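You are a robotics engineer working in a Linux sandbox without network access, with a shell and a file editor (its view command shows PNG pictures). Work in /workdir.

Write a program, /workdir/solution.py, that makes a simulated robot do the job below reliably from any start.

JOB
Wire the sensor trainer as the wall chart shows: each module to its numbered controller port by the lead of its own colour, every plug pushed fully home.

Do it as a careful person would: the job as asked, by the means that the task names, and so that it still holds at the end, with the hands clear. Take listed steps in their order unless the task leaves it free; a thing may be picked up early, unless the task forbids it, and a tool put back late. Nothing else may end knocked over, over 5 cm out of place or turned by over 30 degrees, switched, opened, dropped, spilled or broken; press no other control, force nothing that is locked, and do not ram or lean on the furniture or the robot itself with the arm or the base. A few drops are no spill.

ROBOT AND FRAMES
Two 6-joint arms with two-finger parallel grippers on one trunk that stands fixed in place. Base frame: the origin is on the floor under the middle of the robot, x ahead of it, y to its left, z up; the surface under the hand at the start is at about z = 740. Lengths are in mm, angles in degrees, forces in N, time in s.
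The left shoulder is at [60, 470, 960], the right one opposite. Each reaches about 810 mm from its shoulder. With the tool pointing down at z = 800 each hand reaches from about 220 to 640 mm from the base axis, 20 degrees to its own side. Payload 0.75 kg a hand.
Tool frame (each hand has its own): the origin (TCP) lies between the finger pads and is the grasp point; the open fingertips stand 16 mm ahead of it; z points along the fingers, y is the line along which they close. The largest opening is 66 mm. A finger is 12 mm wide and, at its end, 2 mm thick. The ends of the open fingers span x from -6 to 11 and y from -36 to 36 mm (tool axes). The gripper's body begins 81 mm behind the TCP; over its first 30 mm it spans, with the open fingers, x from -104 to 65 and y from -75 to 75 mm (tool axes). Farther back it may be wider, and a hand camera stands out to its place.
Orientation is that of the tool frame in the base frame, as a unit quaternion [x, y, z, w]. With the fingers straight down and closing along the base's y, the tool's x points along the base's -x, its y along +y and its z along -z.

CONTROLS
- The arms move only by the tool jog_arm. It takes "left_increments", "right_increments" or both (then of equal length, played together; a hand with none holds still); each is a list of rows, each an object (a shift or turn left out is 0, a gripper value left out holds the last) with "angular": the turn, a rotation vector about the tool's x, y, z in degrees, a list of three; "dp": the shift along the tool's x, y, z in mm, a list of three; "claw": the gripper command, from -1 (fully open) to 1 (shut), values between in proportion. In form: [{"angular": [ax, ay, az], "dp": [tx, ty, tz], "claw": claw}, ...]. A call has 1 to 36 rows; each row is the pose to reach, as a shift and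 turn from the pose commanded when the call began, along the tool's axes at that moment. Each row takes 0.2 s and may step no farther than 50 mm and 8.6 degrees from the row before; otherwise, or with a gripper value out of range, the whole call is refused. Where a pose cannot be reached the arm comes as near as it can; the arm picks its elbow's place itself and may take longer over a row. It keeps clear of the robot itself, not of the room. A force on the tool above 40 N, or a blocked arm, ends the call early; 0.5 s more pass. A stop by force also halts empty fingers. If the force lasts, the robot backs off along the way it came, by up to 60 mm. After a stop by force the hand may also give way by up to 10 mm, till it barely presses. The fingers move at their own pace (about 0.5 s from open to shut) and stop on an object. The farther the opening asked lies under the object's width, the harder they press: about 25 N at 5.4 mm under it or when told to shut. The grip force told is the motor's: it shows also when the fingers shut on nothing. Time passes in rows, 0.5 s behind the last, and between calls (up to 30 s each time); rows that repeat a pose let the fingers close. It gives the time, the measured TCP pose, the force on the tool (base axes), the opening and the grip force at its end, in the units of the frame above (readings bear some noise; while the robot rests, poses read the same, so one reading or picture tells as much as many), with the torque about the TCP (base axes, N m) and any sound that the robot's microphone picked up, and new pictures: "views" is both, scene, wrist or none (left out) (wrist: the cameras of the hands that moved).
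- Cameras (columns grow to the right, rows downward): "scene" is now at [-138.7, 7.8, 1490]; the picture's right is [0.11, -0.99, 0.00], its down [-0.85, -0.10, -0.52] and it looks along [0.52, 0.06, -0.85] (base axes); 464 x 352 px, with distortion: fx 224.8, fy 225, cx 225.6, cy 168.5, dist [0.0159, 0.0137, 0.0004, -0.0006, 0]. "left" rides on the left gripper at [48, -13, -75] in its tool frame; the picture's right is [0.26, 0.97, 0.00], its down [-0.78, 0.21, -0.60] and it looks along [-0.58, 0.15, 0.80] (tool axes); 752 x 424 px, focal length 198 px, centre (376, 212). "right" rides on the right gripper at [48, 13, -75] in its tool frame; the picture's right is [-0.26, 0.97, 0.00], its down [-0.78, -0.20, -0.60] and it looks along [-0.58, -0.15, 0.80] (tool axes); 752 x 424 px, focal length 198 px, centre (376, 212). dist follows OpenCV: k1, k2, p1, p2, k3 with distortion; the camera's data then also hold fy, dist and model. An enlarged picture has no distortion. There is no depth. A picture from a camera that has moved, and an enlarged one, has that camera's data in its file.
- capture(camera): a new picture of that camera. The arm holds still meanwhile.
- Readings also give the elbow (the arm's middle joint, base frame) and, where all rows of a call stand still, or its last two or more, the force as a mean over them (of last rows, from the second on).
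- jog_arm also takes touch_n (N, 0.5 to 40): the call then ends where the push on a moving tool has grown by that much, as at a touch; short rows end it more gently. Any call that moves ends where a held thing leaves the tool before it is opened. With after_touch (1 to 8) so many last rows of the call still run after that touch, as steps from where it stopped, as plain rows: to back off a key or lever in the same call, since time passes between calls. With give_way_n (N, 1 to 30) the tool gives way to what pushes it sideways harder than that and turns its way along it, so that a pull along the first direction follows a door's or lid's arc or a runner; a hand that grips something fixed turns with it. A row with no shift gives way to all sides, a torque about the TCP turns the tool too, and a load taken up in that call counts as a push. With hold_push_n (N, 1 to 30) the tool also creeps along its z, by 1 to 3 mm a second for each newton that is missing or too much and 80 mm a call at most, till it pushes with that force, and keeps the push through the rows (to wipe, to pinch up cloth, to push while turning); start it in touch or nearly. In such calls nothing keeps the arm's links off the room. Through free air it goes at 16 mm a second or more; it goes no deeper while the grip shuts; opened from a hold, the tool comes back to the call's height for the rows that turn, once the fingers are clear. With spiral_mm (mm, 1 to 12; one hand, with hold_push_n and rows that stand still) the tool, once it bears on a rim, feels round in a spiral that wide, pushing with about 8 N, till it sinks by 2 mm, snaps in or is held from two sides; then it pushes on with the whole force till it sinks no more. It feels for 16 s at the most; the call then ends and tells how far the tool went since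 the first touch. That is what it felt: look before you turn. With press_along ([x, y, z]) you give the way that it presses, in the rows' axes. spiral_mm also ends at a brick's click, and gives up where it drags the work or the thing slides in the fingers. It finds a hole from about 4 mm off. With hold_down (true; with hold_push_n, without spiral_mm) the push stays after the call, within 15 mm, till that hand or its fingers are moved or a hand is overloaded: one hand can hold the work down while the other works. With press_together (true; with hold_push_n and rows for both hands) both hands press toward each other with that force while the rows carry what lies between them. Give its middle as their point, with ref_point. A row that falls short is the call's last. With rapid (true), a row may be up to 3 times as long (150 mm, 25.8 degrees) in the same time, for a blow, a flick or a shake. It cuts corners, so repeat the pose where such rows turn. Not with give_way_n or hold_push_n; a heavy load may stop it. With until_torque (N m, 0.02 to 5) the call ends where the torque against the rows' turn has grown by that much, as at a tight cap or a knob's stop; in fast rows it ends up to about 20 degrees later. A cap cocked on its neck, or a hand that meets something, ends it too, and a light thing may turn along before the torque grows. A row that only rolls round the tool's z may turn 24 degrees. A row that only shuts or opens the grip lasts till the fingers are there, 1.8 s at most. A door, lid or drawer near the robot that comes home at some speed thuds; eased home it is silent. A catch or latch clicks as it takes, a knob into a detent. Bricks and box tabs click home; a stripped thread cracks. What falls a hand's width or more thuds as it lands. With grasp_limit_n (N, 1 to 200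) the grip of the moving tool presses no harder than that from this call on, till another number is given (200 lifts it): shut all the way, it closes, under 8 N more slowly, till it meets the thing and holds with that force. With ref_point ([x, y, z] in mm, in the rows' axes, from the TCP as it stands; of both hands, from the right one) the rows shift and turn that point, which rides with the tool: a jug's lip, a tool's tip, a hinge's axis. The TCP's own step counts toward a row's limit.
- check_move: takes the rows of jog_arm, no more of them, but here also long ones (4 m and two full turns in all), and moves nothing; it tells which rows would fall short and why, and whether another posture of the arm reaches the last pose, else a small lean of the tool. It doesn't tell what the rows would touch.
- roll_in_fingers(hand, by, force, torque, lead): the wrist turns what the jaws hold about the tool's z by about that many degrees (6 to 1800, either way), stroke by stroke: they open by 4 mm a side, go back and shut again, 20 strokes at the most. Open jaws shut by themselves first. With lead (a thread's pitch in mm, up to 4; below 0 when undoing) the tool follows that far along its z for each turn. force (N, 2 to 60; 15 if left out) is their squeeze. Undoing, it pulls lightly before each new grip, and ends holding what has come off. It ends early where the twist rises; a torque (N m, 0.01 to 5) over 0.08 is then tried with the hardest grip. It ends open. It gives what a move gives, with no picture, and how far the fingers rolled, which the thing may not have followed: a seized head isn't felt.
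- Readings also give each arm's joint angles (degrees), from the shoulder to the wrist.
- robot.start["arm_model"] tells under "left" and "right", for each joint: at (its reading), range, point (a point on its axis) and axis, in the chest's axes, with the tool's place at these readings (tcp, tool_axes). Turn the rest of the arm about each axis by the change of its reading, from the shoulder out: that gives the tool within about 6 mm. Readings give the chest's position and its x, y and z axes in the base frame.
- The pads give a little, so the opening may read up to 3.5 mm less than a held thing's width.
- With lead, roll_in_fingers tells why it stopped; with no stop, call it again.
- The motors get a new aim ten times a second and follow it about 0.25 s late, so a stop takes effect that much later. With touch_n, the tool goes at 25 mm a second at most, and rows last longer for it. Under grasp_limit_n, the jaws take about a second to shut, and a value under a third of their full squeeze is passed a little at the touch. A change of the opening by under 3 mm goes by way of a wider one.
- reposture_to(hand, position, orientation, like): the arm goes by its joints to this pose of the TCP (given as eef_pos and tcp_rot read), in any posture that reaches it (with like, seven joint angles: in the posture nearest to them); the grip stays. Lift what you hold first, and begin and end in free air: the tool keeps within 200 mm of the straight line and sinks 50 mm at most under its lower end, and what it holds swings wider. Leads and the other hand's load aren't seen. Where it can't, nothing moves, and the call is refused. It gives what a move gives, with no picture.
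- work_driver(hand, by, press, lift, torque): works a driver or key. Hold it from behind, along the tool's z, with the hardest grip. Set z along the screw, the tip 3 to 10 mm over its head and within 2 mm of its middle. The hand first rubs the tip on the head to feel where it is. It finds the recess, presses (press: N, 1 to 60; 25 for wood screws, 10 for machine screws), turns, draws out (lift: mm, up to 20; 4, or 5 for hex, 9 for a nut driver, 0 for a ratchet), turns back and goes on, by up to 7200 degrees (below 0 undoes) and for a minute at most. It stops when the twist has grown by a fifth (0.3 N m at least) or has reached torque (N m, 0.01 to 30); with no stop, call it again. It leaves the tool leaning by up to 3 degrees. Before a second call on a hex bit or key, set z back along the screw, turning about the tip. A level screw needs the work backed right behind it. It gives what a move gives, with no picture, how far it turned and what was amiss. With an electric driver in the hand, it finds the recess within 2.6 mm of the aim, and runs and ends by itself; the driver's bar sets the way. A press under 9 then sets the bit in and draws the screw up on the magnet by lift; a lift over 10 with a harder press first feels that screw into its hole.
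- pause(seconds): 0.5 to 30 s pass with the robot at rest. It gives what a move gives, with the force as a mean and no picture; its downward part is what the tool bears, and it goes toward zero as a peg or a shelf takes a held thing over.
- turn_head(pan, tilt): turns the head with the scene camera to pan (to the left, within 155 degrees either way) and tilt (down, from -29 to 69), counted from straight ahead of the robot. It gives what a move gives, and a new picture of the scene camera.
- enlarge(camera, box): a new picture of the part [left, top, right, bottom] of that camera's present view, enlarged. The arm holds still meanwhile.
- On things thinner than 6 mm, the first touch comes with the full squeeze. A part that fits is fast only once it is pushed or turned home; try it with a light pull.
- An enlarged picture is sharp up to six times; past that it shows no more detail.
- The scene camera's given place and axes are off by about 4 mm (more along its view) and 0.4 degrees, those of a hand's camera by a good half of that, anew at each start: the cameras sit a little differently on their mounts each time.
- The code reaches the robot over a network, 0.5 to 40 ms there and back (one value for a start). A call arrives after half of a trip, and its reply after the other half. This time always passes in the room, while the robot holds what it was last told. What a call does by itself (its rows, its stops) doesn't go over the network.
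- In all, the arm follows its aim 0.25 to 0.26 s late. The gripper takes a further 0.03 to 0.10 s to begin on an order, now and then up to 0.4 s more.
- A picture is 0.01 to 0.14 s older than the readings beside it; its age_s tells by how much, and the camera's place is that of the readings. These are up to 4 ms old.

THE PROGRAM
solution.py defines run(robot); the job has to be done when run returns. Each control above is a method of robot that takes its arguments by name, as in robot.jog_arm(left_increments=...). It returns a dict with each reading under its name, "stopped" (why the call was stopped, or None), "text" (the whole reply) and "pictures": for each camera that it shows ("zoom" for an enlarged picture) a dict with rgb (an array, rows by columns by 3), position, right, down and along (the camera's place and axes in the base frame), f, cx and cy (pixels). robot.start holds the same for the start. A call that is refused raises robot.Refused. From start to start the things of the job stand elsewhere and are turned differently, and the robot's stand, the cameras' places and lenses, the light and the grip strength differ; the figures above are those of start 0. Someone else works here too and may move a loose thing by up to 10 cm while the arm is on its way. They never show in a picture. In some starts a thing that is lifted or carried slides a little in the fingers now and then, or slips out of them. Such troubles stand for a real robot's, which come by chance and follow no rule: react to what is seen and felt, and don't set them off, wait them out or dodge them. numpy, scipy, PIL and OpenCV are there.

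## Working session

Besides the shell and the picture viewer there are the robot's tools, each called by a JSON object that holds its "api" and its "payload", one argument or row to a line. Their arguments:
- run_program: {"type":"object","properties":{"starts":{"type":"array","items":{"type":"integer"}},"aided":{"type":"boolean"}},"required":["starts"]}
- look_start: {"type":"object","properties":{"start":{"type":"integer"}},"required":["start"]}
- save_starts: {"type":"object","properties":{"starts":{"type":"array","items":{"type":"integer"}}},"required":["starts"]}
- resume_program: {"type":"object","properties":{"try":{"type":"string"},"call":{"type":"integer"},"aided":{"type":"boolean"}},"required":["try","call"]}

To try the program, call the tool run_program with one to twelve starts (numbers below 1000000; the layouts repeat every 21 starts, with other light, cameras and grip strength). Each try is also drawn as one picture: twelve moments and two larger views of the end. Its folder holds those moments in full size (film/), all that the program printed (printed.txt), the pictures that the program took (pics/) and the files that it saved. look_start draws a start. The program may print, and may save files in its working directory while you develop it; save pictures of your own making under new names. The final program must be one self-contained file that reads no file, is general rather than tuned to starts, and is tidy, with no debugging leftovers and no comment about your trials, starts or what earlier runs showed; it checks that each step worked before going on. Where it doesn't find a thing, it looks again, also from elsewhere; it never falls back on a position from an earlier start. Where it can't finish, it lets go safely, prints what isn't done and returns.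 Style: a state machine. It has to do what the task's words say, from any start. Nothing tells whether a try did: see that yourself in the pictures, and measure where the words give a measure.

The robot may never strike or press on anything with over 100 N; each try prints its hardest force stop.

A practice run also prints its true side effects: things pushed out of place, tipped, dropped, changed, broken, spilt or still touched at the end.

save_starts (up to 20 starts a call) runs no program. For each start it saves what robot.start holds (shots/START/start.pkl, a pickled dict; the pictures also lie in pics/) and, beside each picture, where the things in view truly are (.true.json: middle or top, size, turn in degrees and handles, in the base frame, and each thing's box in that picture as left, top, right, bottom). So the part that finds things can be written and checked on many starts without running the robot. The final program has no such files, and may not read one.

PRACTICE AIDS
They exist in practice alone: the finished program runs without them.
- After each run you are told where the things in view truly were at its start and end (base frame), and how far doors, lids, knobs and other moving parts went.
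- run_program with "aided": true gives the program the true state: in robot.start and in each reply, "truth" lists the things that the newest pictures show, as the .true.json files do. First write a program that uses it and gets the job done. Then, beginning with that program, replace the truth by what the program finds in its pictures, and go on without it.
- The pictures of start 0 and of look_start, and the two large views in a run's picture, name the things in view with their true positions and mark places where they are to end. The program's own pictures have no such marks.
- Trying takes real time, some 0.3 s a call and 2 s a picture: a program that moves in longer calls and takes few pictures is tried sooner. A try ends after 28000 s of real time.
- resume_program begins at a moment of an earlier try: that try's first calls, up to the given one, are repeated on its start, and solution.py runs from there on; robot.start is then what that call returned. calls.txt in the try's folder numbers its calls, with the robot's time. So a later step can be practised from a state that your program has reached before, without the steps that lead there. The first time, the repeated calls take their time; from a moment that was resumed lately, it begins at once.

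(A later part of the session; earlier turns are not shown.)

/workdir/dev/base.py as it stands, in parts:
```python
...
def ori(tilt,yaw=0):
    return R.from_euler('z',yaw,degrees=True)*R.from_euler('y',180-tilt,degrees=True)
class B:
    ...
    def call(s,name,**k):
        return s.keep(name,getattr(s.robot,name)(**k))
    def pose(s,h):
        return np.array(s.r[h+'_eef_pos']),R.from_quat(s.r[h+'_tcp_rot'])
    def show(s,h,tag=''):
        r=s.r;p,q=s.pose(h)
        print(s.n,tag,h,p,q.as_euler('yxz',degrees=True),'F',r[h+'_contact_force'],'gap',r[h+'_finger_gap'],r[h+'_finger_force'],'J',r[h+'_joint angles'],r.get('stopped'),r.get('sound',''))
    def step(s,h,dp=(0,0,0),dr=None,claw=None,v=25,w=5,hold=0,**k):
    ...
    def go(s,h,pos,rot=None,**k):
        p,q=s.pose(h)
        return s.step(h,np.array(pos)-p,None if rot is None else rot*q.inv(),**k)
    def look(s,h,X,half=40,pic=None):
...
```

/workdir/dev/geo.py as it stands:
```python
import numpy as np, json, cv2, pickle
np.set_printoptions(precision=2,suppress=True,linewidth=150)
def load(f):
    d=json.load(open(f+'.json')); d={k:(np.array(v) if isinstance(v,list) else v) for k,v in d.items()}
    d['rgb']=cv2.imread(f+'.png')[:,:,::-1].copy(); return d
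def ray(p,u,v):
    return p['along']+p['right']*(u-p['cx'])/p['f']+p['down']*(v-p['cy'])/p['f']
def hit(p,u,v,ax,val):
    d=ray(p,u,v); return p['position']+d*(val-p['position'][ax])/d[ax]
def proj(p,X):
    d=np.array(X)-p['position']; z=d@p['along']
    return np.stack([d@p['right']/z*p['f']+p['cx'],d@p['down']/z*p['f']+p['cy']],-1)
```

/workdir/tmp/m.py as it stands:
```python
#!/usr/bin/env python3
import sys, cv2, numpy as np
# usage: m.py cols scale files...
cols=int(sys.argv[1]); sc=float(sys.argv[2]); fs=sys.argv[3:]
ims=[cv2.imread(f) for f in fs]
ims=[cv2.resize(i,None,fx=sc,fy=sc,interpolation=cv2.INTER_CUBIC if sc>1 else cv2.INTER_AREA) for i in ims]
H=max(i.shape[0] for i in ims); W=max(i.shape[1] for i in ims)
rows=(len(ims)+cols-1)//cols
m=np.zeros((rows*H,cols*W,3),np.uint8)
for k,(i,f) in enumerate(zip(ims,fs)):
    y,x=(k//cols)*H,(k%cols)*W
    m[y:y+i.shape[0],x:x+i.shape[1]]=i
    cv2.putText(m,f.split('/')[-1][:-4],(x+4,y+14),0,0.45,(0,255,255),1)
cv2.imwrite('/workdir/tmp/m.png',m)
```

View /workdir/tmp/m.png

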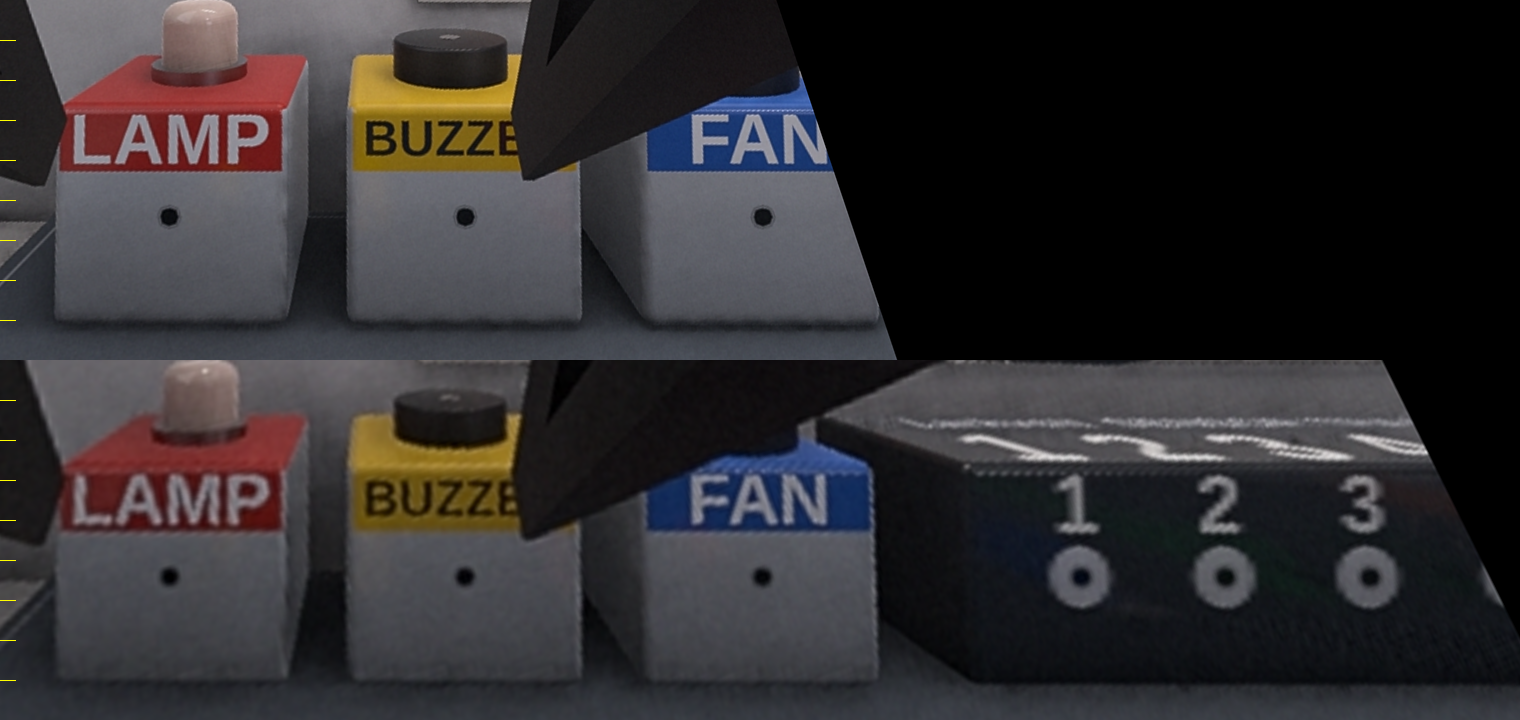

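```bash
cd /workdir; cat > dev/vis0.py <<'E'
import numpy as np, cv2, itertools
from scipy.spatial.transform import Rotation as R
from scipy import ndimage as ndi
MODULE_Y=np.array([317,243,169,-169,-243,-317.]); PORT_Y=np.array([90,54,18,-18,-54,-90.])
HOLE_Z=26.; LABEL_Z=37.5
HOLES=np.array([[0,y,HOLE_Z] for y in np.r_[MODULE_Y,PORT_Y]])
class View:
    def __init__(s,rgb,pos,axes,f,c):
        s.rgb,s.pos,s.axes,s.f,s.c=rgb,np.array(pos,float),np.array(axes,float),f,np.array(c,float)
    @classmethod
    def of(k,p):
        A=R.from_matrix(np.array([p['right'],p['down'],p['along']])).as_matrix()
        return k(p['rgb'],p['position'],A,p['f'],(p['cx']-.5,p['cy']-.5))
    def moved(s,rot,shift,about=(0,0,0)):
        return View(s.rgb,rot.apply(s.pos-about)+about+shift,rot.apply(s.axes),s.f,s.c)
    def project(s,X):
        d=(np.asarray(X,float)-s.pos)@s.axes.T
        return d[...,:2]/np.maximum(d[...,2:],1.)*s.f+s.c
    def rays(s,u):
        u=(np.asarray(u,float)-s.c)/s.f
        return u@s.axes[:2]+s.axes[2]
    def hit(s,u,ax,val):
        d=s.rays(u); return s.pos+d*((val-s.pos[ax])/d[...,ax:ax+1])
    def sample(s,X,img=None):
        u=s.project(X).astype(np.float32)
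        return cv2.remap(s.rgb if img is None else img,u[...,0],u[...,1],cv2.INTER_LINEAR,borderValue=0)
def front_grid(y0,y1,z0,z1,k):
    Y,Z=np.meshgrid(np.arange(y0,y1,1/k),np.arange(z0,z1,1/k))
    return np.stack([0*Y,Y,Z],-1)
def hole_candidates(v,y0,y1,dz=30,k=2):
    G=front_grid(y0,y1,HOLE_Z-dz,HOLE_Z+dz,k)
    g=v.sample(G).astype(np.float32).max(2)
    core=cv2.GaussianBlur(g,(0,0),.6*k); soft=cv2.GaussianBlur(g,(0,0),.5*k)
    ring=[ndi.shift(soft,(5*k*np.sin(a),5*k*np.cos(a)),order=1) for a in np.arange(12)*np.pi/6]
    lo,hi=np.min(ring,0),np.max(ring,0)
    score=(lo-core)/(hi+10)
    out=[]
    for r,c in zip(*np.nonzero((score==ndi.maximum_filter(score,8*k))&(score>.2))):
        n=int(4*k); w=g[r-n:r+n+1,c-n:c+n+1]
        if w.shape!=(2*n+1,2*n+1): continue
        w=np.clip(.8*lo[r,c]+.2*core[r,c]-w,0,None)
        out.append((score[r,c],(G[r-n:r+n+1,c-n:c+n+1]*w[...,None]).sum((0,1))/w.sum()))
    out.sort(key=lambda a:-a[0])
    return np.array([o[1] for o in out[:25]]).reshape(-1,3)
def jac(v,X,about):
    f=lambda x:v.moved(R.from_rotvec(x[:3],degrees=True),x[3:],about).project(X)
    u=f(np.zeros(6))
    return u,np.stack([(f(e*.01)-u)/.01 for e in np.eye(6)],-1)
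def match_holes(v,about,sig):
    y=v.pos[1]; span=2.0*np.hypot(v.pos[0],v.pos[2])
    C=hole_candidates(v,max(y-span,-370),min(y+span,370))
    if len(C)<2: return None
    U=v.project(C); u,J=jac(v,HOLES,about); J=J*sig
    scale=v.f/((HOLES-v.pos)@v.axes[2])
    pairs=[]
    for i in range(len(HOLES)):
        if scale[i]<0 or abs(HOLES[i,1]-y)>span+30: continue
        S=np.linalg.inv(J[i]@J[i].T+np.eye(2)*scale[i]**2)
        pairs+=[(i,j) for j in range(len(U)) if (U[j]-u[i])@S@(U[j]-u[i])<16]
    best=None
    for a,b in itertools.combinations(pairs,2):
        if a[0]==b[0] or a[1]==b[1]: continue
        got=[a,b]
        for tol in (6,3,0):
            I,K=np.array(got).T; w=1/(1.0*scale[I])
            A=(J[I]*w[:,None,None]).reshape(-1,6); e=((U[K]-u[I])*w[:,None]).ravel()
            x=np.linalg.solve(A.T@A+np.eye(6),A.T@e)
            if tol:
                got=[(i,j) for i,j in pairs if np.linalg.norm(U[j]-u[i]-J[i]@x)<tol*scale[i]]
                if len(got)<2: break
        else:
            cost=x@x+((A@x-e)**2).sum()-8*len(got)
            if best is None or cost<best[0]: best=(cost,I,U[K],x*sig)
    return best
def edge_points(v,reach):
    ys=[(y+d,0,1,1.) for y in MODULE_Y for d in (-22,-11,0,11,22)]+[(y,0,-1,1.) for y in np.arange(-105,106,14)]
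    ys+=[(y+d,LABEL_Z,0,1.) for y in MODULE_Y for d in (-22,-11,0,11,22)]
    P,U=[],[]
    dz=np.arange(-reach,reach+.01,.25)
    for y,z,pol,w in ys:
        G=front_grid(y-3,y+3.1,0,.1,1).repeat(len(dz),0); G[...,2]=z+dz[:,None]
        u=v.project(G[[0,-1],[0,-1]])
        if (u<2).any() or (u>np.array(v.rgb.shape[1::-1])-3).any() or (G[0,0]-v.pos)@v.axes[2]<30: continue
        c=v.sample(G).astype(float).mean(1)
        if pol: s=pol*np.gradient(np.log(c.mean(1)+10))
        else:
            ch=c/(c.mean(1,keepdims=True)+10); s=np.gradient(np.linalg.norm(ch-ch[:4].mean(0),axis=1))
        s=ndi.gaussian_filter1d(s,1.5); i=np.argmax(s)
        if s[i]<.025 or i<3 or i>len(dz)-4: continue
        d=dz[i]+.25*.5*(s[i-1]-s[i+1])/(s[i-1]-2*s[i]+s[i+1])
        P.append([0,y,z,pol]); U.append(v.project([0,y,z+d]))
    return np.array(P).reshape(-1,4),np.array(U).reshape(-1,2)
def locate(v0,about,sig=np.array([3,3,3,8,8,8.])):
    from scipy.optimize import least_squares
    m=match_holes(v0,about,sig)
    if m is None: return None
    _,I,U,x=m
    at=lambda x:v0.moved(R.from_rotvec(x[:3],degrees=True),x[3:],about)
    P,E=np.zeros((0,4)),np.zeros((0,2))
    for reach in (0,5,3):
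        if reach: P,E=edge_points(at(x),reach)
        def res(x):
            v=at(x); e=(v.hit(E,0,0)[:,2]-P[:,2])/.4
            return np.r_[(v.hit(U,0,0)-HOLES[I])[:,1:].ravel()/.15,e,x/sig]
        r=least_squares(res,x,loss='soft_l1'); x=r.x
        if not reach:
            C=hole_candidates(at(x),max(v0.pos[1]-350,-340),min(v0.pos[1]+350,340),10)
            d=np.linalg.norm(C[None]-HOLES[:,None],axis=2); I=np.nonzero(d.min(1)<2.5)[0]; U=at(x).project(C[d.argmin(1)[I]])
    return x,at(x),I,U,P,E
E
cat > dev/t1.py <<'E'
import sys,glob; sys.path.insert(0,'/workdir/dev')
from geo import load
from vis0 import *
np.set_printoptions(precision=2,suppress=True,linewidth=170)
import time
Rt=R.from_euler('z',0.95,degrees=True); O=np.array([546,-13.3,752.])
for f in sorted(glob.glob('/workdir/runs/00[45]_start0/pics/0*_[lr]*.png')):
    if '/000' in f: continue
    p=load(f[:-4]); v=View.of(p).moved(Rt.inv(),-O,O)
    sg=1 if 'left' in f else -1
    M=np.array([[0.255*sg,0.967,0],[-0.777,0.205*sg,-0.595],[-0.576,0.152*sg,0.803]])
    tcp=v.pos-(M@[48,-13*sg,-75])@v.axes
    t=time.time();r=locate(v,tcp)
    if r is None: print(f,None); continue
    x,w,I,U,P,E=r
    e=w.hit(E,0,0)[:,2]-P[:,2]
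    print(f[14:17],f[-13:],tcp,x,'%.2f'%(time.time()-t)); print('    ',I,(w.hit(U,0,0)-HOLES[I])[:,1],[(k,(P[:,3]==k).sum(),round(np.median(e[P[:,3]==k]),2)) for k in(-1,0,1) if (P[:,3]==k).any()])
E
python3 dev/t1.py 2>&1 | sed 's/np.int64//g; s/np.float64//g'
```

```text
004 /004_left.png [-114.07   83.76  109.25] [-1.87  2.97  0.14 -3.31 -3.28  3.57] 0.41
     [ 0  1  3  4  6  9 10 11] [ 0.23 -0.18  0.13 -0.36 -0.93 -0.09  0.17  0.46] [(-1, (16), (-0.09)), (0, (14), (0.48)), (1, (23), (0.14))]
004 /007_left.png [-85.39  85.58  46.48] [-1.77  0.88  0.73 -8.5  -3.08  0.87] 0.15
     [ 3  6 11] [ 0.01  0.   -0.01] [(-1, (12), (-0.26)), (0, (4), (0.22)), (1, (13), (0.31))]
004 /010_left.png [-85.65  86.54  46.16] [-1.94  1.31  0.68 -7.09 -4.12  4.12] 0.12
     [ 3  6 11] [-0.04 -0.02  0.07] [(-1, (14), (-0.15)), (0, (6), (0.19)), (1, (5), (0.44))]
005 /004_left.png [-46.41  75.19  56.98] [-3.25  1.36 -0.32 -3.2  -4.56 10.03] 0.12
     [6 7] [-0.02  0.02] [(-1, (10), (0.24)), (0, (5), (0.33)), (1, (11), (-0.36))]
005 /007_left.png [-85.16 279.26  87.3 ] [-1.34  2.96  0.79 -4.56 -0.17 -1.18] 0.13
     [0 1 2 6 7 8] [-0.02  0.12 -0.03 -0.3  -0.02  0.18] [(-1, (9), (-0.29)), (0, (15), (0.1)), (1, (15), (0.21))]
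005 /011_left.png [-85.51 165.24  80.71] [-1.52  2.61  0.38 -5.57  0.15 -1.37] 0.23
     [ 0  2  6  7  8  9 10 11] [ 0.03  0.07 -0.31 -0.11 -0.    0.11  0.07 -0.02] [(-1, (16), (-0.28)), (0, (12), (-0.02)), (1, (15), (0.31))]
005 /014_left.png [-85.75  57.38  81.36] [-1.49  3.07  0.06 -5.91 -0.47 -0.47] 0.25
     [ 0  1  2  3  6  7  8  9 10 11] [ 0.07  0.06 -0.14 -0.44 -0.47 -0.23  0.01  0.16  0.3   0.43] [(-1, (16), (-0.39)), (0, (18), (0.12)), (1, (22), (0.31))]
005 019_right.png [-87.38 -44.97  84.69] [ 3.39  3.29 -4.29  0.05 -9.93 -8.04] 0.16
     [ 2  6  7  8  9 10 11] [ 0.12 -0.25 -0.07  0.01  0.06  0.05 -0.02] [(-1, (16), (-0.1)), (0, (8), (0.3)), (1, (20), (0.29))]
005 023_right.png [ -88.69 -178.74   91.68] [  3.67   3.45  -4.53   3.17 -11.93  -6.76] 0.25
     [ 3  4  7  8  9 10 11] [-0.09  0.    0.02 -0.07 -0.06  0.04  0.25] [(-1, (12), (-0.11)), (0, (5), (0.25)), (1, (15), (0.21))]
005 026_right.png [ -92.54 -287.18   89.39] [  3.46   3.26  -5.32   2.88 -11.22  -5.37] 0.19
     [ 3  4  5 11] [-0.02  0.03 -0.    0.  ] [(-1, (4), (-0.23)), (0, (12), (0.27)), (1, (15), (0.24))]
```

```bash
cd /workdir; cat > dev/e3h.py <<'E'
Rt=R.from_euler('z',0.95,degrees=True); O=np.array([546,-13.3,752.])
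class C(B):
    corr={'left':np.array([-1.7,2,.4,-6,-2,1.]),'right':np.array([3.5,3.3,-4.5,2,-11,-7.])}
    def true(s,h):
        p,q=s.pose(h); c=s.corr[h]
        return Rt.inv().apply(p-O)+c[3:], R.from_rotvec(c[:3],degrees=True)*Rt.inv()*q
    def loc(s,h):
        r=s.call('capture',camera=h); v=View.of(r['pictures'][h]).moved(Rt.inv(),-O,O)
        p=Rt.inv().apply(s.pose(h)[0]-O)
        r=locate(v,p)
        if r is None: print('no loc'); return
        s.corr[h]=r[0]; print('corr',r[0],r[2])
    def tgo(s,h,pos,rot,n=1,**k):
        for i in range(n):
            p,q=s.true(h)
            s.step(h,Rt.apply(np.array(pos)-p),Rt*rot*q.inv()*Rt.inv(),**k)
            p,q=s.true(h); r=s.r
            print(s.n,h,'at',p,'err',p-pos,(q*rot.inv()).as_rotvec(degrees=True),'F',r[h+'_contact_force'],r[h+'_finger_gap'],r[h+'_finger_force'],r['stopped'])
    def tlook(s,h,X,half):
        p,q=s.true(h); p0,q0=s.pose(h)
        return s.look(h,p0+q0.apply(q.inv().apply(np.array(X)-p)),half)
def T(X): return Rt.inv().apply(np.array(X)-O)
E
cat > dev/e3.py <<'E'
def run(robot):
    b=C(robot)
    P=T([474,71,758])
    b.tgo('right',[-90,-120,70],ori(45,70),2,claw=-1)
    q=ori(30)
    tcp=P+[0,0,14.5]-np.array([3,0,0])
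    b.tgo('left',tcp+[-10,0,80],q,2,claw=0.2); b.loc('left')
    b.tgo('left',tcp+[0,0,25],q,2); b.loc('left')
    b.tgo('left',tcp+[0,0,3],q,2); 
    b.tlook('right',P+[0,0,10],40)
    b.tgo('left',tcp,q,2); b.tlook('left',P,50)
    b.tlook('right',P+[0,0,10],40)
    b.step('left',claw=1,hold=2); b.show('left')
    b.tlook('left',P,50)
    b.tgo('left',tcp+[0,0,20],q,2,views='wrist'); b.tlook('left',P+[0,0,20],50)
    b.tlook('right',P+[0,0,30],40)
E
cat dev/base.py dev/vis0.py dev/e3h.py dev/e3.py > solution.py
```

```text
(no output)
```

{"api": "run_program", "payload": {
  "starts": [0]
}}

```text
start 0: the program ran to its end; ended at 17 s after 21 calls; force stops 0; side effects: st blue patch a is still touched; picture: runs/006_start0/film.png
truly, at the start (base frame, mm): red patch lead middle [352.0, 161.0, 754.0]; red plug middle [473.0, 189.0, 758.0], turned -89.0 degrees; red plug middle [474.0, 137.0, 758.0], turned -89.0 degrees; yellow patch lead middle [350.0, 279.0, 754.0]; yellow plug middle [471.0, 307.0, 758.0], turned -89.0 degrees; yellow plug middle [472.0, 255.0, 758.0], turned -89.0 degrees; blue patch lead middle [355.0, 43.0, 754.0]; blue plug middle [475.0, 71.0, 758.0], turned -89.0 degrees; blue plug middle [476.0, 19.0, 758.0], turned -89.0 degrees; green patch lead middle [356.0, -75.0, 754.0]; green plug middle [477.0, -47.0, 758.0], turned -89.0 degrees; green plug middle [478.0, -99.0, 758.0], turned -89.0 degrees; white patch lead middle [360.0, -311.0, 754.0]; white plug middle [481.0, -283.0, 758.0], turned -89.0 degrees; white plug middle [482.0, -335.0, 758.0], turned -89.0 degrees; orange patch lead middle [358.0, -193.0, 754.0]
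truly, at the end (base frame, mm): red patch lead middle [352.0, 161.0, 754.0]; red plug middle [473.0, 189.0, 758.0], turned -89.0 degrees; red plug middle [474.0, 137.0, 758.0], turned -89.0 degrees; yellow patch lead middle [350.0, 279.0, 754.0]; yellow plug middle [471.0, 307.0, 758.0], turned -89.0 degrees; yellow plug middle [472.0, 255.0, 758.0], turned -89.0 degrees; blue patch lead middle [356.0, 44.0, 759.0]; blue plug middle [476.0, 74.0, 779.0], turned -88.0 degrees; blue plug middle [476.0, 19.0, 758.0], turned -89.0 degrees; green patch lead middle [356.0, -75.0, 754.0]; green plug middle [477.0, -47.0, 758.0], turned -89.0 degrees; green plug middle [478.0, -99.0, 758.0], turned -89.0 degrees; white patch lead middle [360.0, -311.0, 754.0]; white plug middle [481.0, -283.0, 758.0], turned -89.0 degrees; white plug middle [482.0, -335.0, 758.0], turned -89.0 degrees; orange patch lead middle [358.0, -193.0, 754.0]
1 right at [ -93.32 -120.03   71.3 ] err [-3.32 -0.03  1.3 ] [ 4.68 -3.05 -4.12] F [-3.6, -2.3, 2.1] 66.0 0.0 None
2 right at [ -89.59 -118.5    71.2 ] err [0.41 1.5  1.2 ] [0.93 0.16 0.49] F [-4.5, -2.6, 2.5] 66.0 0.1 None
3 left at [-87.44  86.46 100.7 ] err [-3.85  0.98  0.2 ] [0.17 0.78 0.88] F [-5.2, 6.3, 0.6] 26.0 0.1 None
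4 left at [-82.79  83.78 102.2 ] err [ 0.8 -1.7  1.7] [-0.25 -0.17  0.2 ] F [-2.4, 4.0, 0.9] 26.0 0.0 None
corr [-2.05  2.8   0.07 -4.71 -2.18  1.23] [ 0  1  2  3  6  7  8  9 10 11]
6 left at [-71.85  86.25  45.93] err [1.74 0.76 0.43] [ 0.11 -0.1  -0.17] F [-3.5, 5.7, 1.8] 26.0 0.0 None
7 left at [-71.35  86.34  44.53] err [ 2.25  0.86 -0.97] [ 0.08 -0.35 -0.06] F [-1.3, 3.4, 1.3] 26.0 0.0 None
corr [-1.99  2.31  0.04 -6.5  -1.87  1.08] [ 0  6 10 11]
9 left at [-75.25  85.78  23.48] err [-1.66  0.3  -0.02] [0.21 0.25 0.14] F [-4.2, 6.3, 1.7] 26.0 0.1 None
10 left at [-74.38  84.36  23.48] err [-0.78 -1.12 -0.02] [-0.16  0.14  0.18] F [-4.2, 6.4, 3.2] 26.0 0.1 None
12 left at [-73.4   83.15  22.28] err [ 0.2  -2.33  1.78] [-0.38 -0.34 -0.34] F [-2.7, 3.4, 2.0] 26.0 0.0 None
13 left at [-73.49  83.75  21.08] err [ 0.11 -1.73  0.58] [-0.22 -0.23 -0.07] F [-3.6, 3.7, 3.0] 26.0 0.1 None
16  left [477.3  71.  772. ] [147.46   1.74   0.99] F [-3.7, 3.2, 3.2] gap 10.8 25.8 J [52.6, 48.9, 0.0, 76.2, -40.8, 43.2, 80.5] None 
18 left at [-73.48  90.05  24.28] err [  0.11   4.57 -16.22] [ 1.07  1.07 -0.01] F [4.3, -6.0, -3.3] 10.8 25.0 None
19 left at [-72.54  86.53  41.28] err [1.05 1.05 0.78] [ 0.26 -0.11  0.4 ] F [4.7, -6.1, -5.0] 10.8 24.3 None
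```

```bash
cd /workdir; cd runs/006_start0/pics; f=($(ls *zoom.png)); python3 /workdir/tmp/m.py 2 1.2 ${f[@]:1} $(ls *left.png | tail -1)
```

```text
(no output)
```

View /workdir/tmp/m.png

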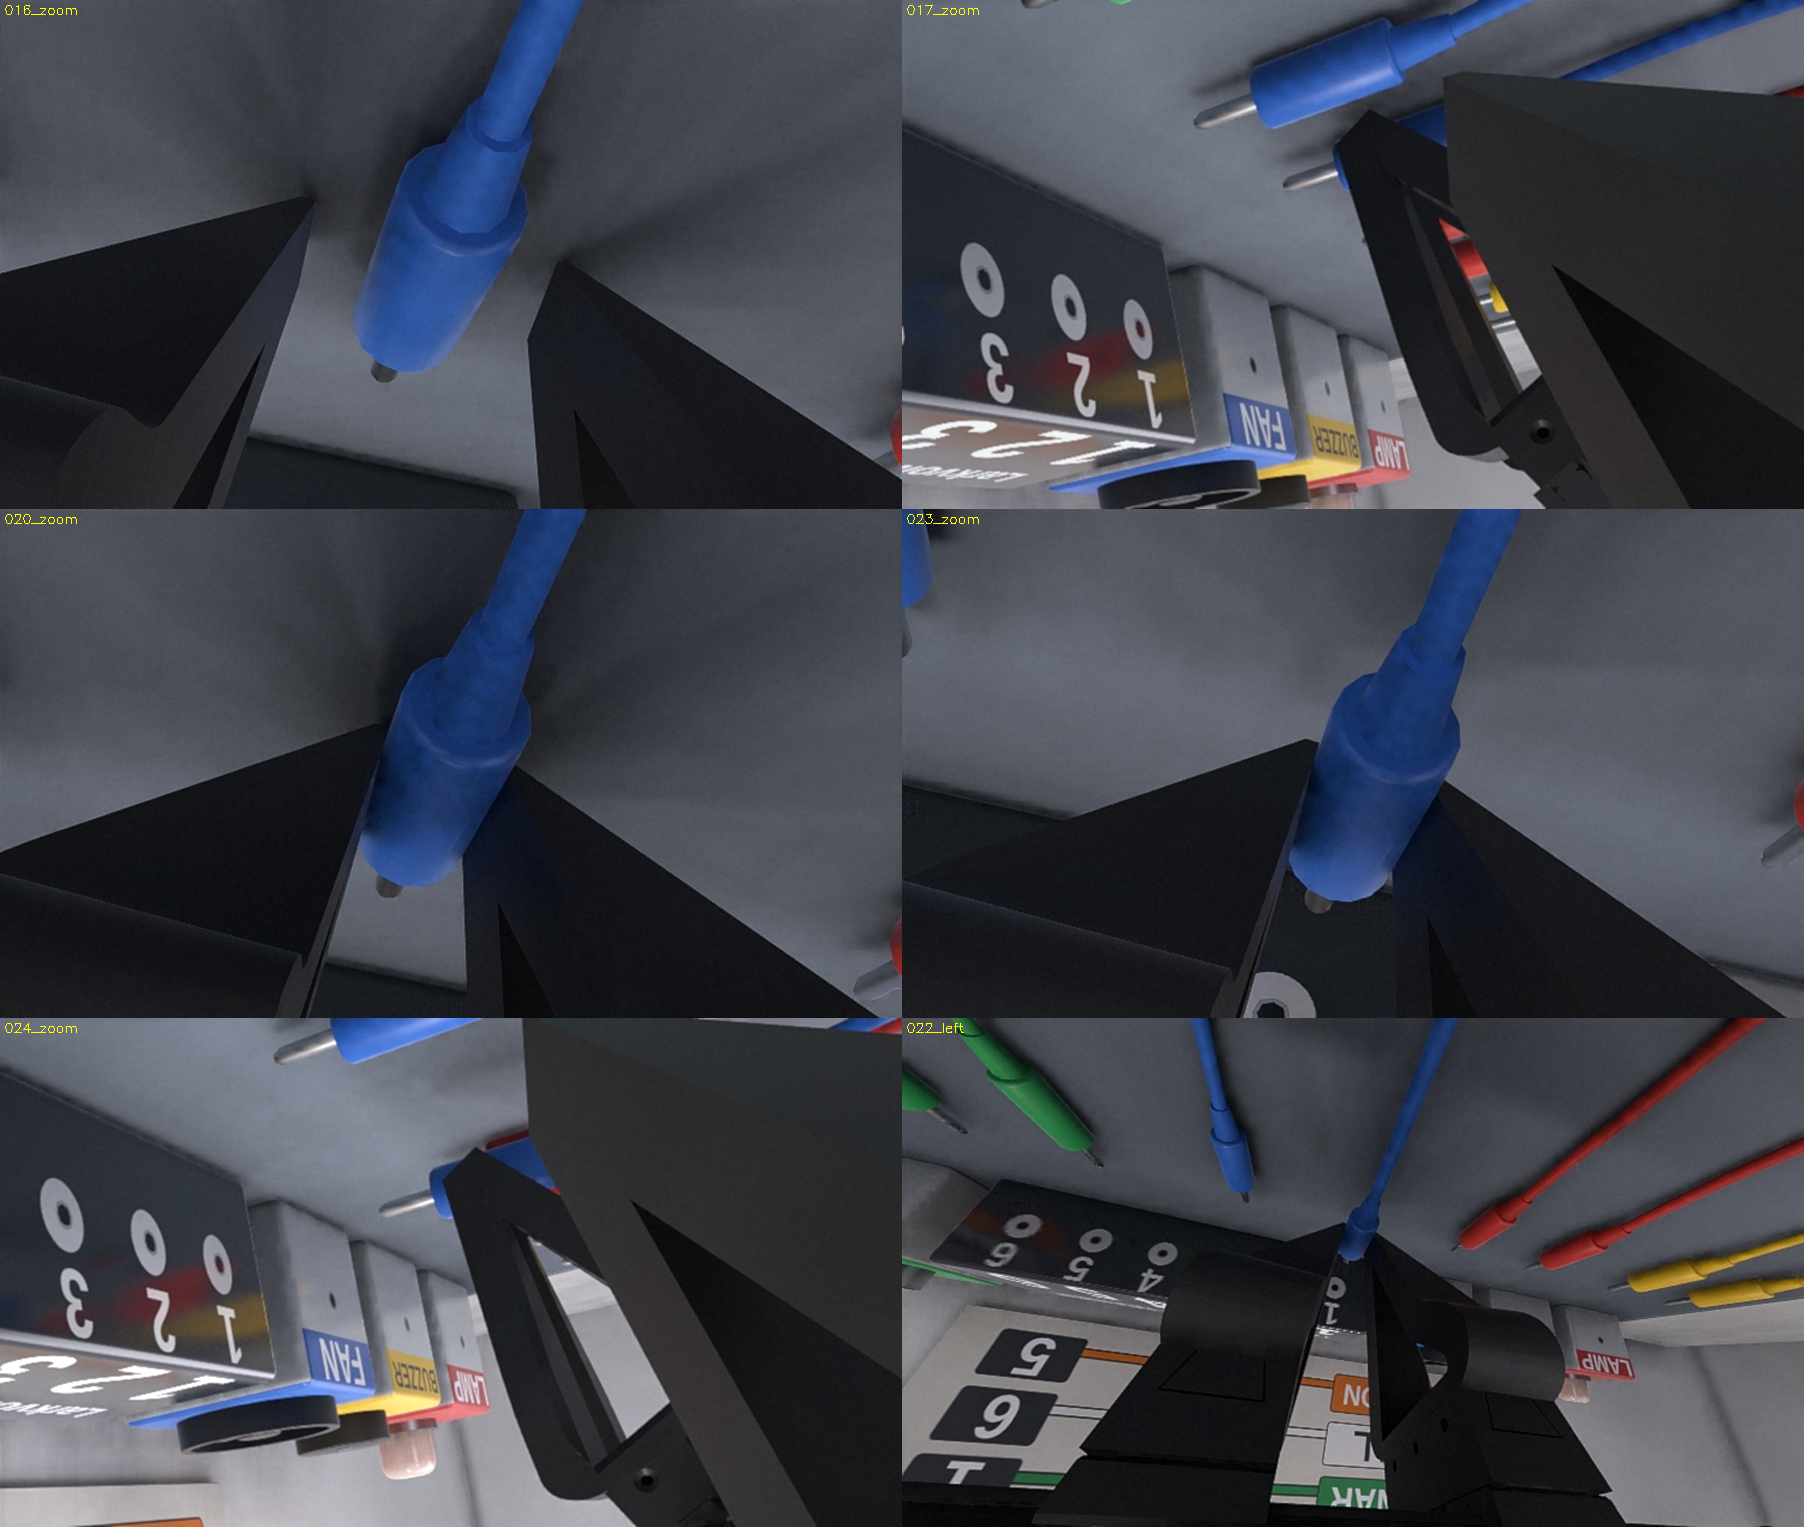

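```bash
cd /workdir; cat > dev/kin.py <<'E'
class Chain:
    def __init__(s,model,chest):
        k=[0,1,3,4,5,6]
        s.at=np.array(model['at'])[k]; s.pt=np.array(model['point'])[k]+chest; s.ax=np.array(model['axis'])[k]
        s.ax/=np.linalg.norm(s.ax,axis=1)[:,None]
        s.tcp=np.array(model['tcp'])+chest; s.rot=R.from_matrix(np.array(model['tool_axes']).T)
    def fk(s,q):
        M=np.eye(3); t=np.zeros(3); A=[];P=[]
        for a,p,d in zip(s.ax,s.pt,np.radians(q-s.at)):
            A.append(M@a); P.append(M@p+t)
            r=R.from_rotvec(a*d).as_matrix(); t=t+M@(p-r@p); M=M@r
        tcp=M@s.tcp+t; A=np.array(A)
        return tcp,R.from_matrix(M)*s.rot,np.r_[np.radians(np.cross(A,tcp-np.array(P))).T,A.T]
    def ik(s,pos,rot,q):
        q=np.array(q,float)
        for i in range(40):
            p,r,J=s.fk(q); e=np.r_[pos-p,(rot*r.inv()).as_rotvec(degrees=True)]
            if np.abs(e).max()<1e-3: break
            d=np.linalg.solve(J.T@J+1e-4*np.eye(6),J.T@e); q+=d*min(1,15/np.abs(d).max())
        return q
def joints(r,h): return np.array(r[h+'_joint angles'])[[0,1,3,4,5,6]]
E
cat > dev/e4.py <<'E'
def run(robot):
    b=B(robot); s=robot.start; out=[]
    rng=np.random.default_rng(0)
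    b.step('right',[0,-300,0])
    h='left'; ch=Chain(s['arm_model'][h],np.array(s['chest position']))
    print(robot.check_move(left_increments=[{'dp':[0,0,10]}])['text'])
    for pos in ([490,70,830],[450,330,830]):
        pos=np.array(pos,float); rot=ori(25)
        r=b.call('reposture_to',hand=h,position=list(pos),orientation=list(rot.as_quat())); print(r['text'][:300])
        q0=ch.ik(pos,rot,joints(r,h)); print('fk check',ch.fk(joints(r,h))[0]-r[h+'_eef_pos'])
        out.append((q0.copy(),r,pos))
        cp,cr=pos,rot; q=q0.copy()
        for i in range(70):
            if i%10==9:
                r=b.call('pause',seconds=1.0)
            else:
                q=q0+0.8*(q-q0)+rng.normal(size=6)*[.5,.8,.8,1,1,1]*rng.choice([.3,1,1.5])
                p,rr,_=ch.fk(q)
                r=b.call('jog_arm',left_increments=[{'dp':list(cr.inv().apply(p-cp)),'angular':list((cr.inv()*rr).as_rotvec(degrees=True))}])
                cp,cr=p,rr
            out.append((q.copy(),r,cp))
    pickle.dump((s['arm_model'],s['chest position'],out),open('id.pkl','wb'))
E
cat dev/base.py dev/kin.py dev/e4.py > solution.py
```

```text
(no output)
```

{"api": "run_program", "payload": {
  "starts": [0]
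}}

```text
start 0: the program ran to its end; ended at 120 s after 144 calls; force stops 0; side effects: none; picture: runs/007_start0/film.png
truly, at the start (base frame, mm): red patch lead middle [352.0, 161.0, 754.0]; red plug middle [473.0, 189.0, 758.0], turned -89.0 degrees; red plug middle [474.0, 137.0, 758.0], turned -89.0 degrees; yellow patch lead middle [350.0, 279.0, 754.0]; yellow plug middle [471.0, 307.0, 758.0], turned -89.0 degrees; yellow plug middle [472.0, 255.0, 758.0], turned -89.0 degrees; blue patch lead middle [355.0, 43.0, 754.0]; blue plug middle [475.0, 71.0, 758.0], turned -89.0 degrees; blue plug middle [476.0, 19.0, 758.0], turned -89.0 degrees; green patch lead middle [356.0, -75.0, 754.0]; green plug middle [477.0, -47.0, 758.0], turned -89.0 degrees; green plug middle [478.0, -99.0, 758.0], turned -89.0 degrees; white patch lead middle [360.0, -311.0, 754.0]; white plug middle [481.0, -283.0, 758.0], turned -89.0 degrees; white plug middle [482.0, -335.0, 758.0], turned -89.0 degrees; orange patch lead middle [358.0, -193.0, 754.0]
truly, at the end (base frame, mm): red patch lead middle [352.0, 161.0, 754.0]; red plug middle [473.0, 189.0, 758.0], turned -89.0 degrees; red plug middle [474.0, 137.0, 758.0], turned -89.0 degrees; yellow patch lead middle [350.0, 279.0, 754.0]; yellow plug middle [471.0, 307.0, 758.0], turned -89.0 degrees; yellow plug middle [472.0, 255.0, 758.0], turned -89.0 degrees; blue patch lead middle [355.0, 43.0, 754.0]; blue plug middle [475.0, 71.0, 758.0], turned -89.0 degrees; blue plug middle [476.0, 19.0, 758.0], turned -89.0 degrees; green patch lead middle [356.0, -75.0, 754.0]; green plug middle [477.0, -47.0, 758.0], turned -89.0 degrees; green plug middle [478.0, -99.0, 758.0], turned -89.0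 degrees; white patch lead middle [360.0, -311.0, 754.0]; white plug middle [481.0, -283.0, 758.0], turned -89.0 degrees; white plug middle [482.0, -335.0, 758.0], turned -89.0 degrees; orange patch lead middle [358.0, -193.0, 754.0]
every row is in reach
clock: 4.8
left_eef_pos: [487.8, 72.0, 825.0]
left_tcp_rot: [0.001, 0.977, 0.005, 0.211]
left_contact_force: [-0.4, 0.4, 1.6]
left_ft_torque: [0.06, 0.08, 0.06]
left_finger_gap: 66.0
left_finger_force: 0.0
left_joint angles: [49.2, 45.1, 0.0, 69.0, -23.7, 52.3, 61.4]
left_elbow: [226.1, 277.0, 1130.
fk check [-0.14 -0.32  0.01]
clock: 63.0
left_eef_pos: [446.8, 330.7, 819.2]
left_tcp_rot: [0.0, 0.979, 0.007, 0.205]
left_contact_force: [5.5, -3.0, -4.2]
left_ft_torque: [0.12, 0.08, 0.01]
left_finger_gap: 66.0
left_finger_force: 0.0
left_joint angles: [24.8, 16.7, 0.0, 122.8, -28.8, 21.8, 49.7]
left_elbow: [190.1, 410.1, 123
fk check [-0.34 -0.04 -0.42]
```

```bash
cd /workdir; python3 -c "import matplotlib" 2>&1; cat > dev/id1.py <<'E'
import numpy as np,pickle,cv2
from scipy.spatial.transform import Rotation as R
np.set_printoptions(precision=2,suppress=True,linewidth=190)
exec(open('/workdir/dev/kin.py').read())
am,chest,out=pickle.load(open('/workdir/runs/007_start0/id.pkl','rb'))
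ch=Chain(am['left'],np.array(chest))
Q=np.array([o[0] for o in out]); M=np.array([joints(o[1],'left') for o in out])
T=[]
for o,m in zip(out,M):
    J=ch.fk(m)[2]; r=o[1]
    T.append(np.degrees(J[:3].T@r['left_contact_force'])/1000+J[3:].T@r['left_ft_torque'])
T=np.array(T)
img=np.full((4*300,6*300,3),255,np.uint8)
for b in range(2):
  sl=slice(71*b+1,71*b+71)
  for j in range(6):
    e=(Q-M)[sl,j]; dm=(M[sl]-M[71*b:71*b+70])[:,j]
    for row,(x,y) in enumerate(((dm*50,e*70),(T[sl,j]*(30 if j<3 else 250),e*70))):
        ox,oy=150+300*j,150+300*(2*b+row)
        cv2.line(img,(ox-140,oy),(ox+140,oy),(200,200,200)); cv2.line(img,(ox,oy-140),(ox,oy+140),(200,200,200))
        for k in(-70,70): cv2.line(img,(ox-5,oy+k),(ox+5,oy+k),(0,0,255))
        for a,c in zip(x,y): cv2.circle(img,(int(ox+a),int(oy-c)),2,(0,0,0),-1)
    k=np.polyfit(e,T[sl,j],1)
    print(b,j,'up',np.median(e[dm>.15]),np.std(e[dm>.15]).round(2),'down',np.median(e[dm<-.15]),np.std(e[dm<-.15]).round(2),'tau',k,np.std(e-(T[sl,j]-k[1])/k[0]))
cv2.imwrite('/workdir/tmp/m.png',img)
for i in range(9,140,10):
    k=i+1+(i>70); print(np.array(out[k][1]['left_eef_pos'])-out[k-1][1]['left_eef_pos'],M[k]-M[k-1])
print(ch.fk(M[0])[2][:3]); print(ch.fk(M[-1])[2][:3])
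E
python3 dev/id1.py
```

```text
Traceback (most recent call last):
  File "<string>", line 1, in <module>
    import matplotlib
ModuleNotFoundError: No module named 'matplotlib'
0 0 up 0.06185157025016963 0.12 down -0.14890050890331707 0.13 tau [-0.54  0.  ] 0.7818686789682592
0 1 up -0.49256187747232616 0.12 down -2.3219813370885163 0.15 tau [-0.86 -0.69] 1.0896562520006485
0 2 up -0.09116467860205546 0.46 down -0.6568235918320653 0.25 tau [-2.48 -0.99] 0.5116380598638425
0 3 up -0.02526920748927708 0.18 down -0.25118041568409666 0.17 tau [-0.11  0.05] 1.4342793125715017
0 4 up 0.0569433759463962 0.29 down -0.24869546105081497 0.22 tau [-0.35 -0.04] 3.1354059114246864
0 5 up 0.018919891434006075 0.29 down -0.08850160553575392 0.29 tau [-0.08  0.01] 0.5177462349029074
1 0 up 0.07039289125588866 0.12 down -0.17509722908049952 0.15 tau [-0.47 -0.06] 0.5095135521935229
1 1 up -0.19484551288915863 0.13 down -1.478212846052669 0.08 tau [-1.21 -0.59] 0.4449098891890526
1 2 up 0.09697820944812463 0.09 down -0.859547463251694 0.14 tau [-2.69 -0.88] 0.19337452812515282
1 3 up 0.16334188361131652 0.38 down -0.019563468456031075 0.38 tau [-0.04  0.03] 1.957822677543645
1 4 up -0.001800803524176331 0.19 down -0.19001922661070303 0.16 tau [0.46 0.11] 1.0700540052825727
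1 5 up -0.14318362656391415 0.44 down -0.20616008031279875 0.42 tau [-0.01  0.  ] 5.435706766651329
[ 0.3 -0.2  0.1] [ 0.   0.1 -0.1  0.   0.1  0. ]
[-0.2 -0.3  0.3] [0.  0.  0.  0.2 0.  0. ]
[-0.1 -0.3 -0.2] [0.  0.  0.  0.1 0.  0. ]
[0.6 0.  0.7] [ 0.  -0.1  0.  -0.1  0.   0.1]
[0.  0.1 0.2] [ 0.  -0.1  0.   0.   0.   0. ]
[0.  0.2 0. ] [ 0.   0.   0.   0.   0.1 -0.1]
[-0.2  0.   0.1] [ 0.  -0.1  0.   0.   0.   0. ]
[0.  0.  0.1] [ 0.  -0.1  0.   0.   0.   0. ]
[0.8 0.2 0. ] [-0.1  0.   0.  -0.3 -0.2  0.2]
[ 0.7 -0.1  0.3] [-0.1  0.1 -0.1  0.   0.   0. ]
[ 0.1 -0.3 -0.1] [ 0.   0.   0.   0.2  0.  -0.3]
[-0.3  0.3 -0.2] [0.  0.1 0.  0.1 0.1 0. ]
[ 0.1 -0.1 -0.1] [0.  0.1 0.  0.  0.  0. ]
[ 0.   0.1 -0.3] [ 0.   0.   0.  -0.1 -0.1  0.1]
[[ -6.95  -1.54  -3.47  -2.21  -1.52   0.  ]
 [ -7.46   1.78   4.02  -1.31   3.07   0.  ]
 [ -0.   -10.14  -5.69  -1.01  -0.66   0.  ]]
[[-2.4  -2.04 -6.42 -0.84 -2.12  0.  ]
 [-6.87  0.9   2.83 -0.85  2.57  0.  ]
 [-0.   -7.26 -4.9  -0.39 -1.01  0.  ]]
```

View /workdir/tmp/m.png

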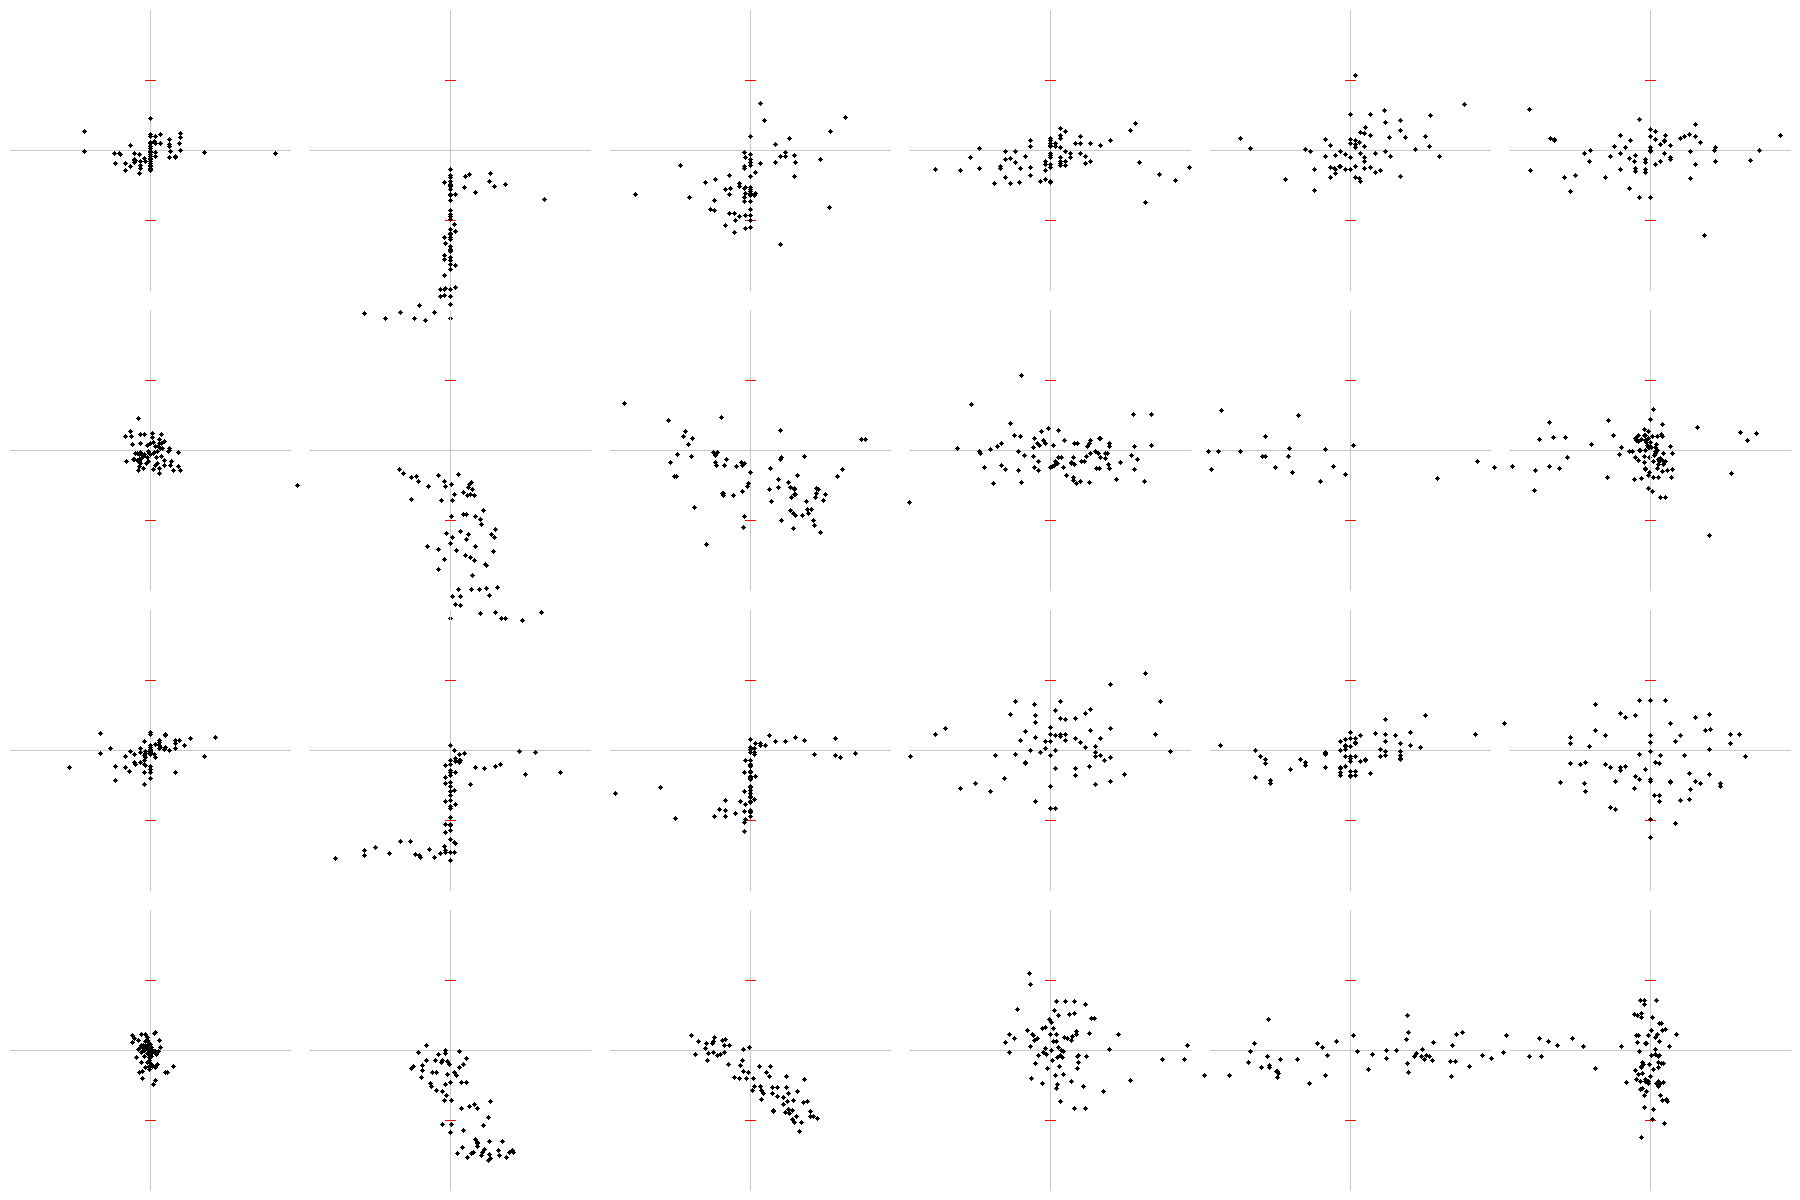

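```bash
cd /workdir; cat > dev/e5.py <<'E'
def run(robot):
    b=B(robot); s=robot.start
    rng=np.random.default_rng(0)
    b.step('right',[0,-300,0])
    h='left'; ch=Chain(s['arm_model'][h],np.array(s['chest position']))
    def prime(pos,rot,back,nrow,hold):
        p,r=b.pose(h); q=ch.ik(p,r,joints(b.r,h)); qt=ch.ik(pos,rot,q)
        rows=[]
        for f in [1]+list(np.linspace(1,0,nrow+1))+[0]*hold:
            pp,rr,_=ch.fk(qt+f*np.array(back))
            rows.append({'dp':list(r.inv().apply(pp-p)),'angular':list((r.inv()*rr).as_rotvec(degrees=True))})
        b.call('jog_arm',left_increments=rows)
        p,r=b.pose(h)
        return np.r_[p-pos,(r*rot.inv()).as_rotvec(degrees=True)]
    for pos in ([500,70,830],[450,330,830]):
        pos=np.array(pos,float); rot=ori(25)
        b.go(h,pos,rot); b.go(h,pos,rot)
        for back,nrow,hold in (([0,-2.6,1.6,0,0,0],2,0),([0,-2.6,1.6,0,0,0],4,1),([0,-3.5,3,0,0,0],4,1),([0,0,0,0,0,0],1,0)):
            prime(pos,rot,back,nrow,hold)
            E=np.array([prime(pos+rng.normal(size=3)*1.5,rot,back,nrow,hold) for i in range(12)])
            print(back,nrow,hold,E.mean(0),E.std(0))
    P=[]
    for i in range(12):
        b.call('pause',seconds=.5); P.append(b.pose(h)[0])
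    print(np.array(P).T)
    P=[]
    for i in range(12):
        b.step(h); P.append(b.pose(h)[0])
    print(np.array(P).T)
E
cat dev/base.py dev/kin.py dev/e5.py > solution.py
```

```text
(no output)
```

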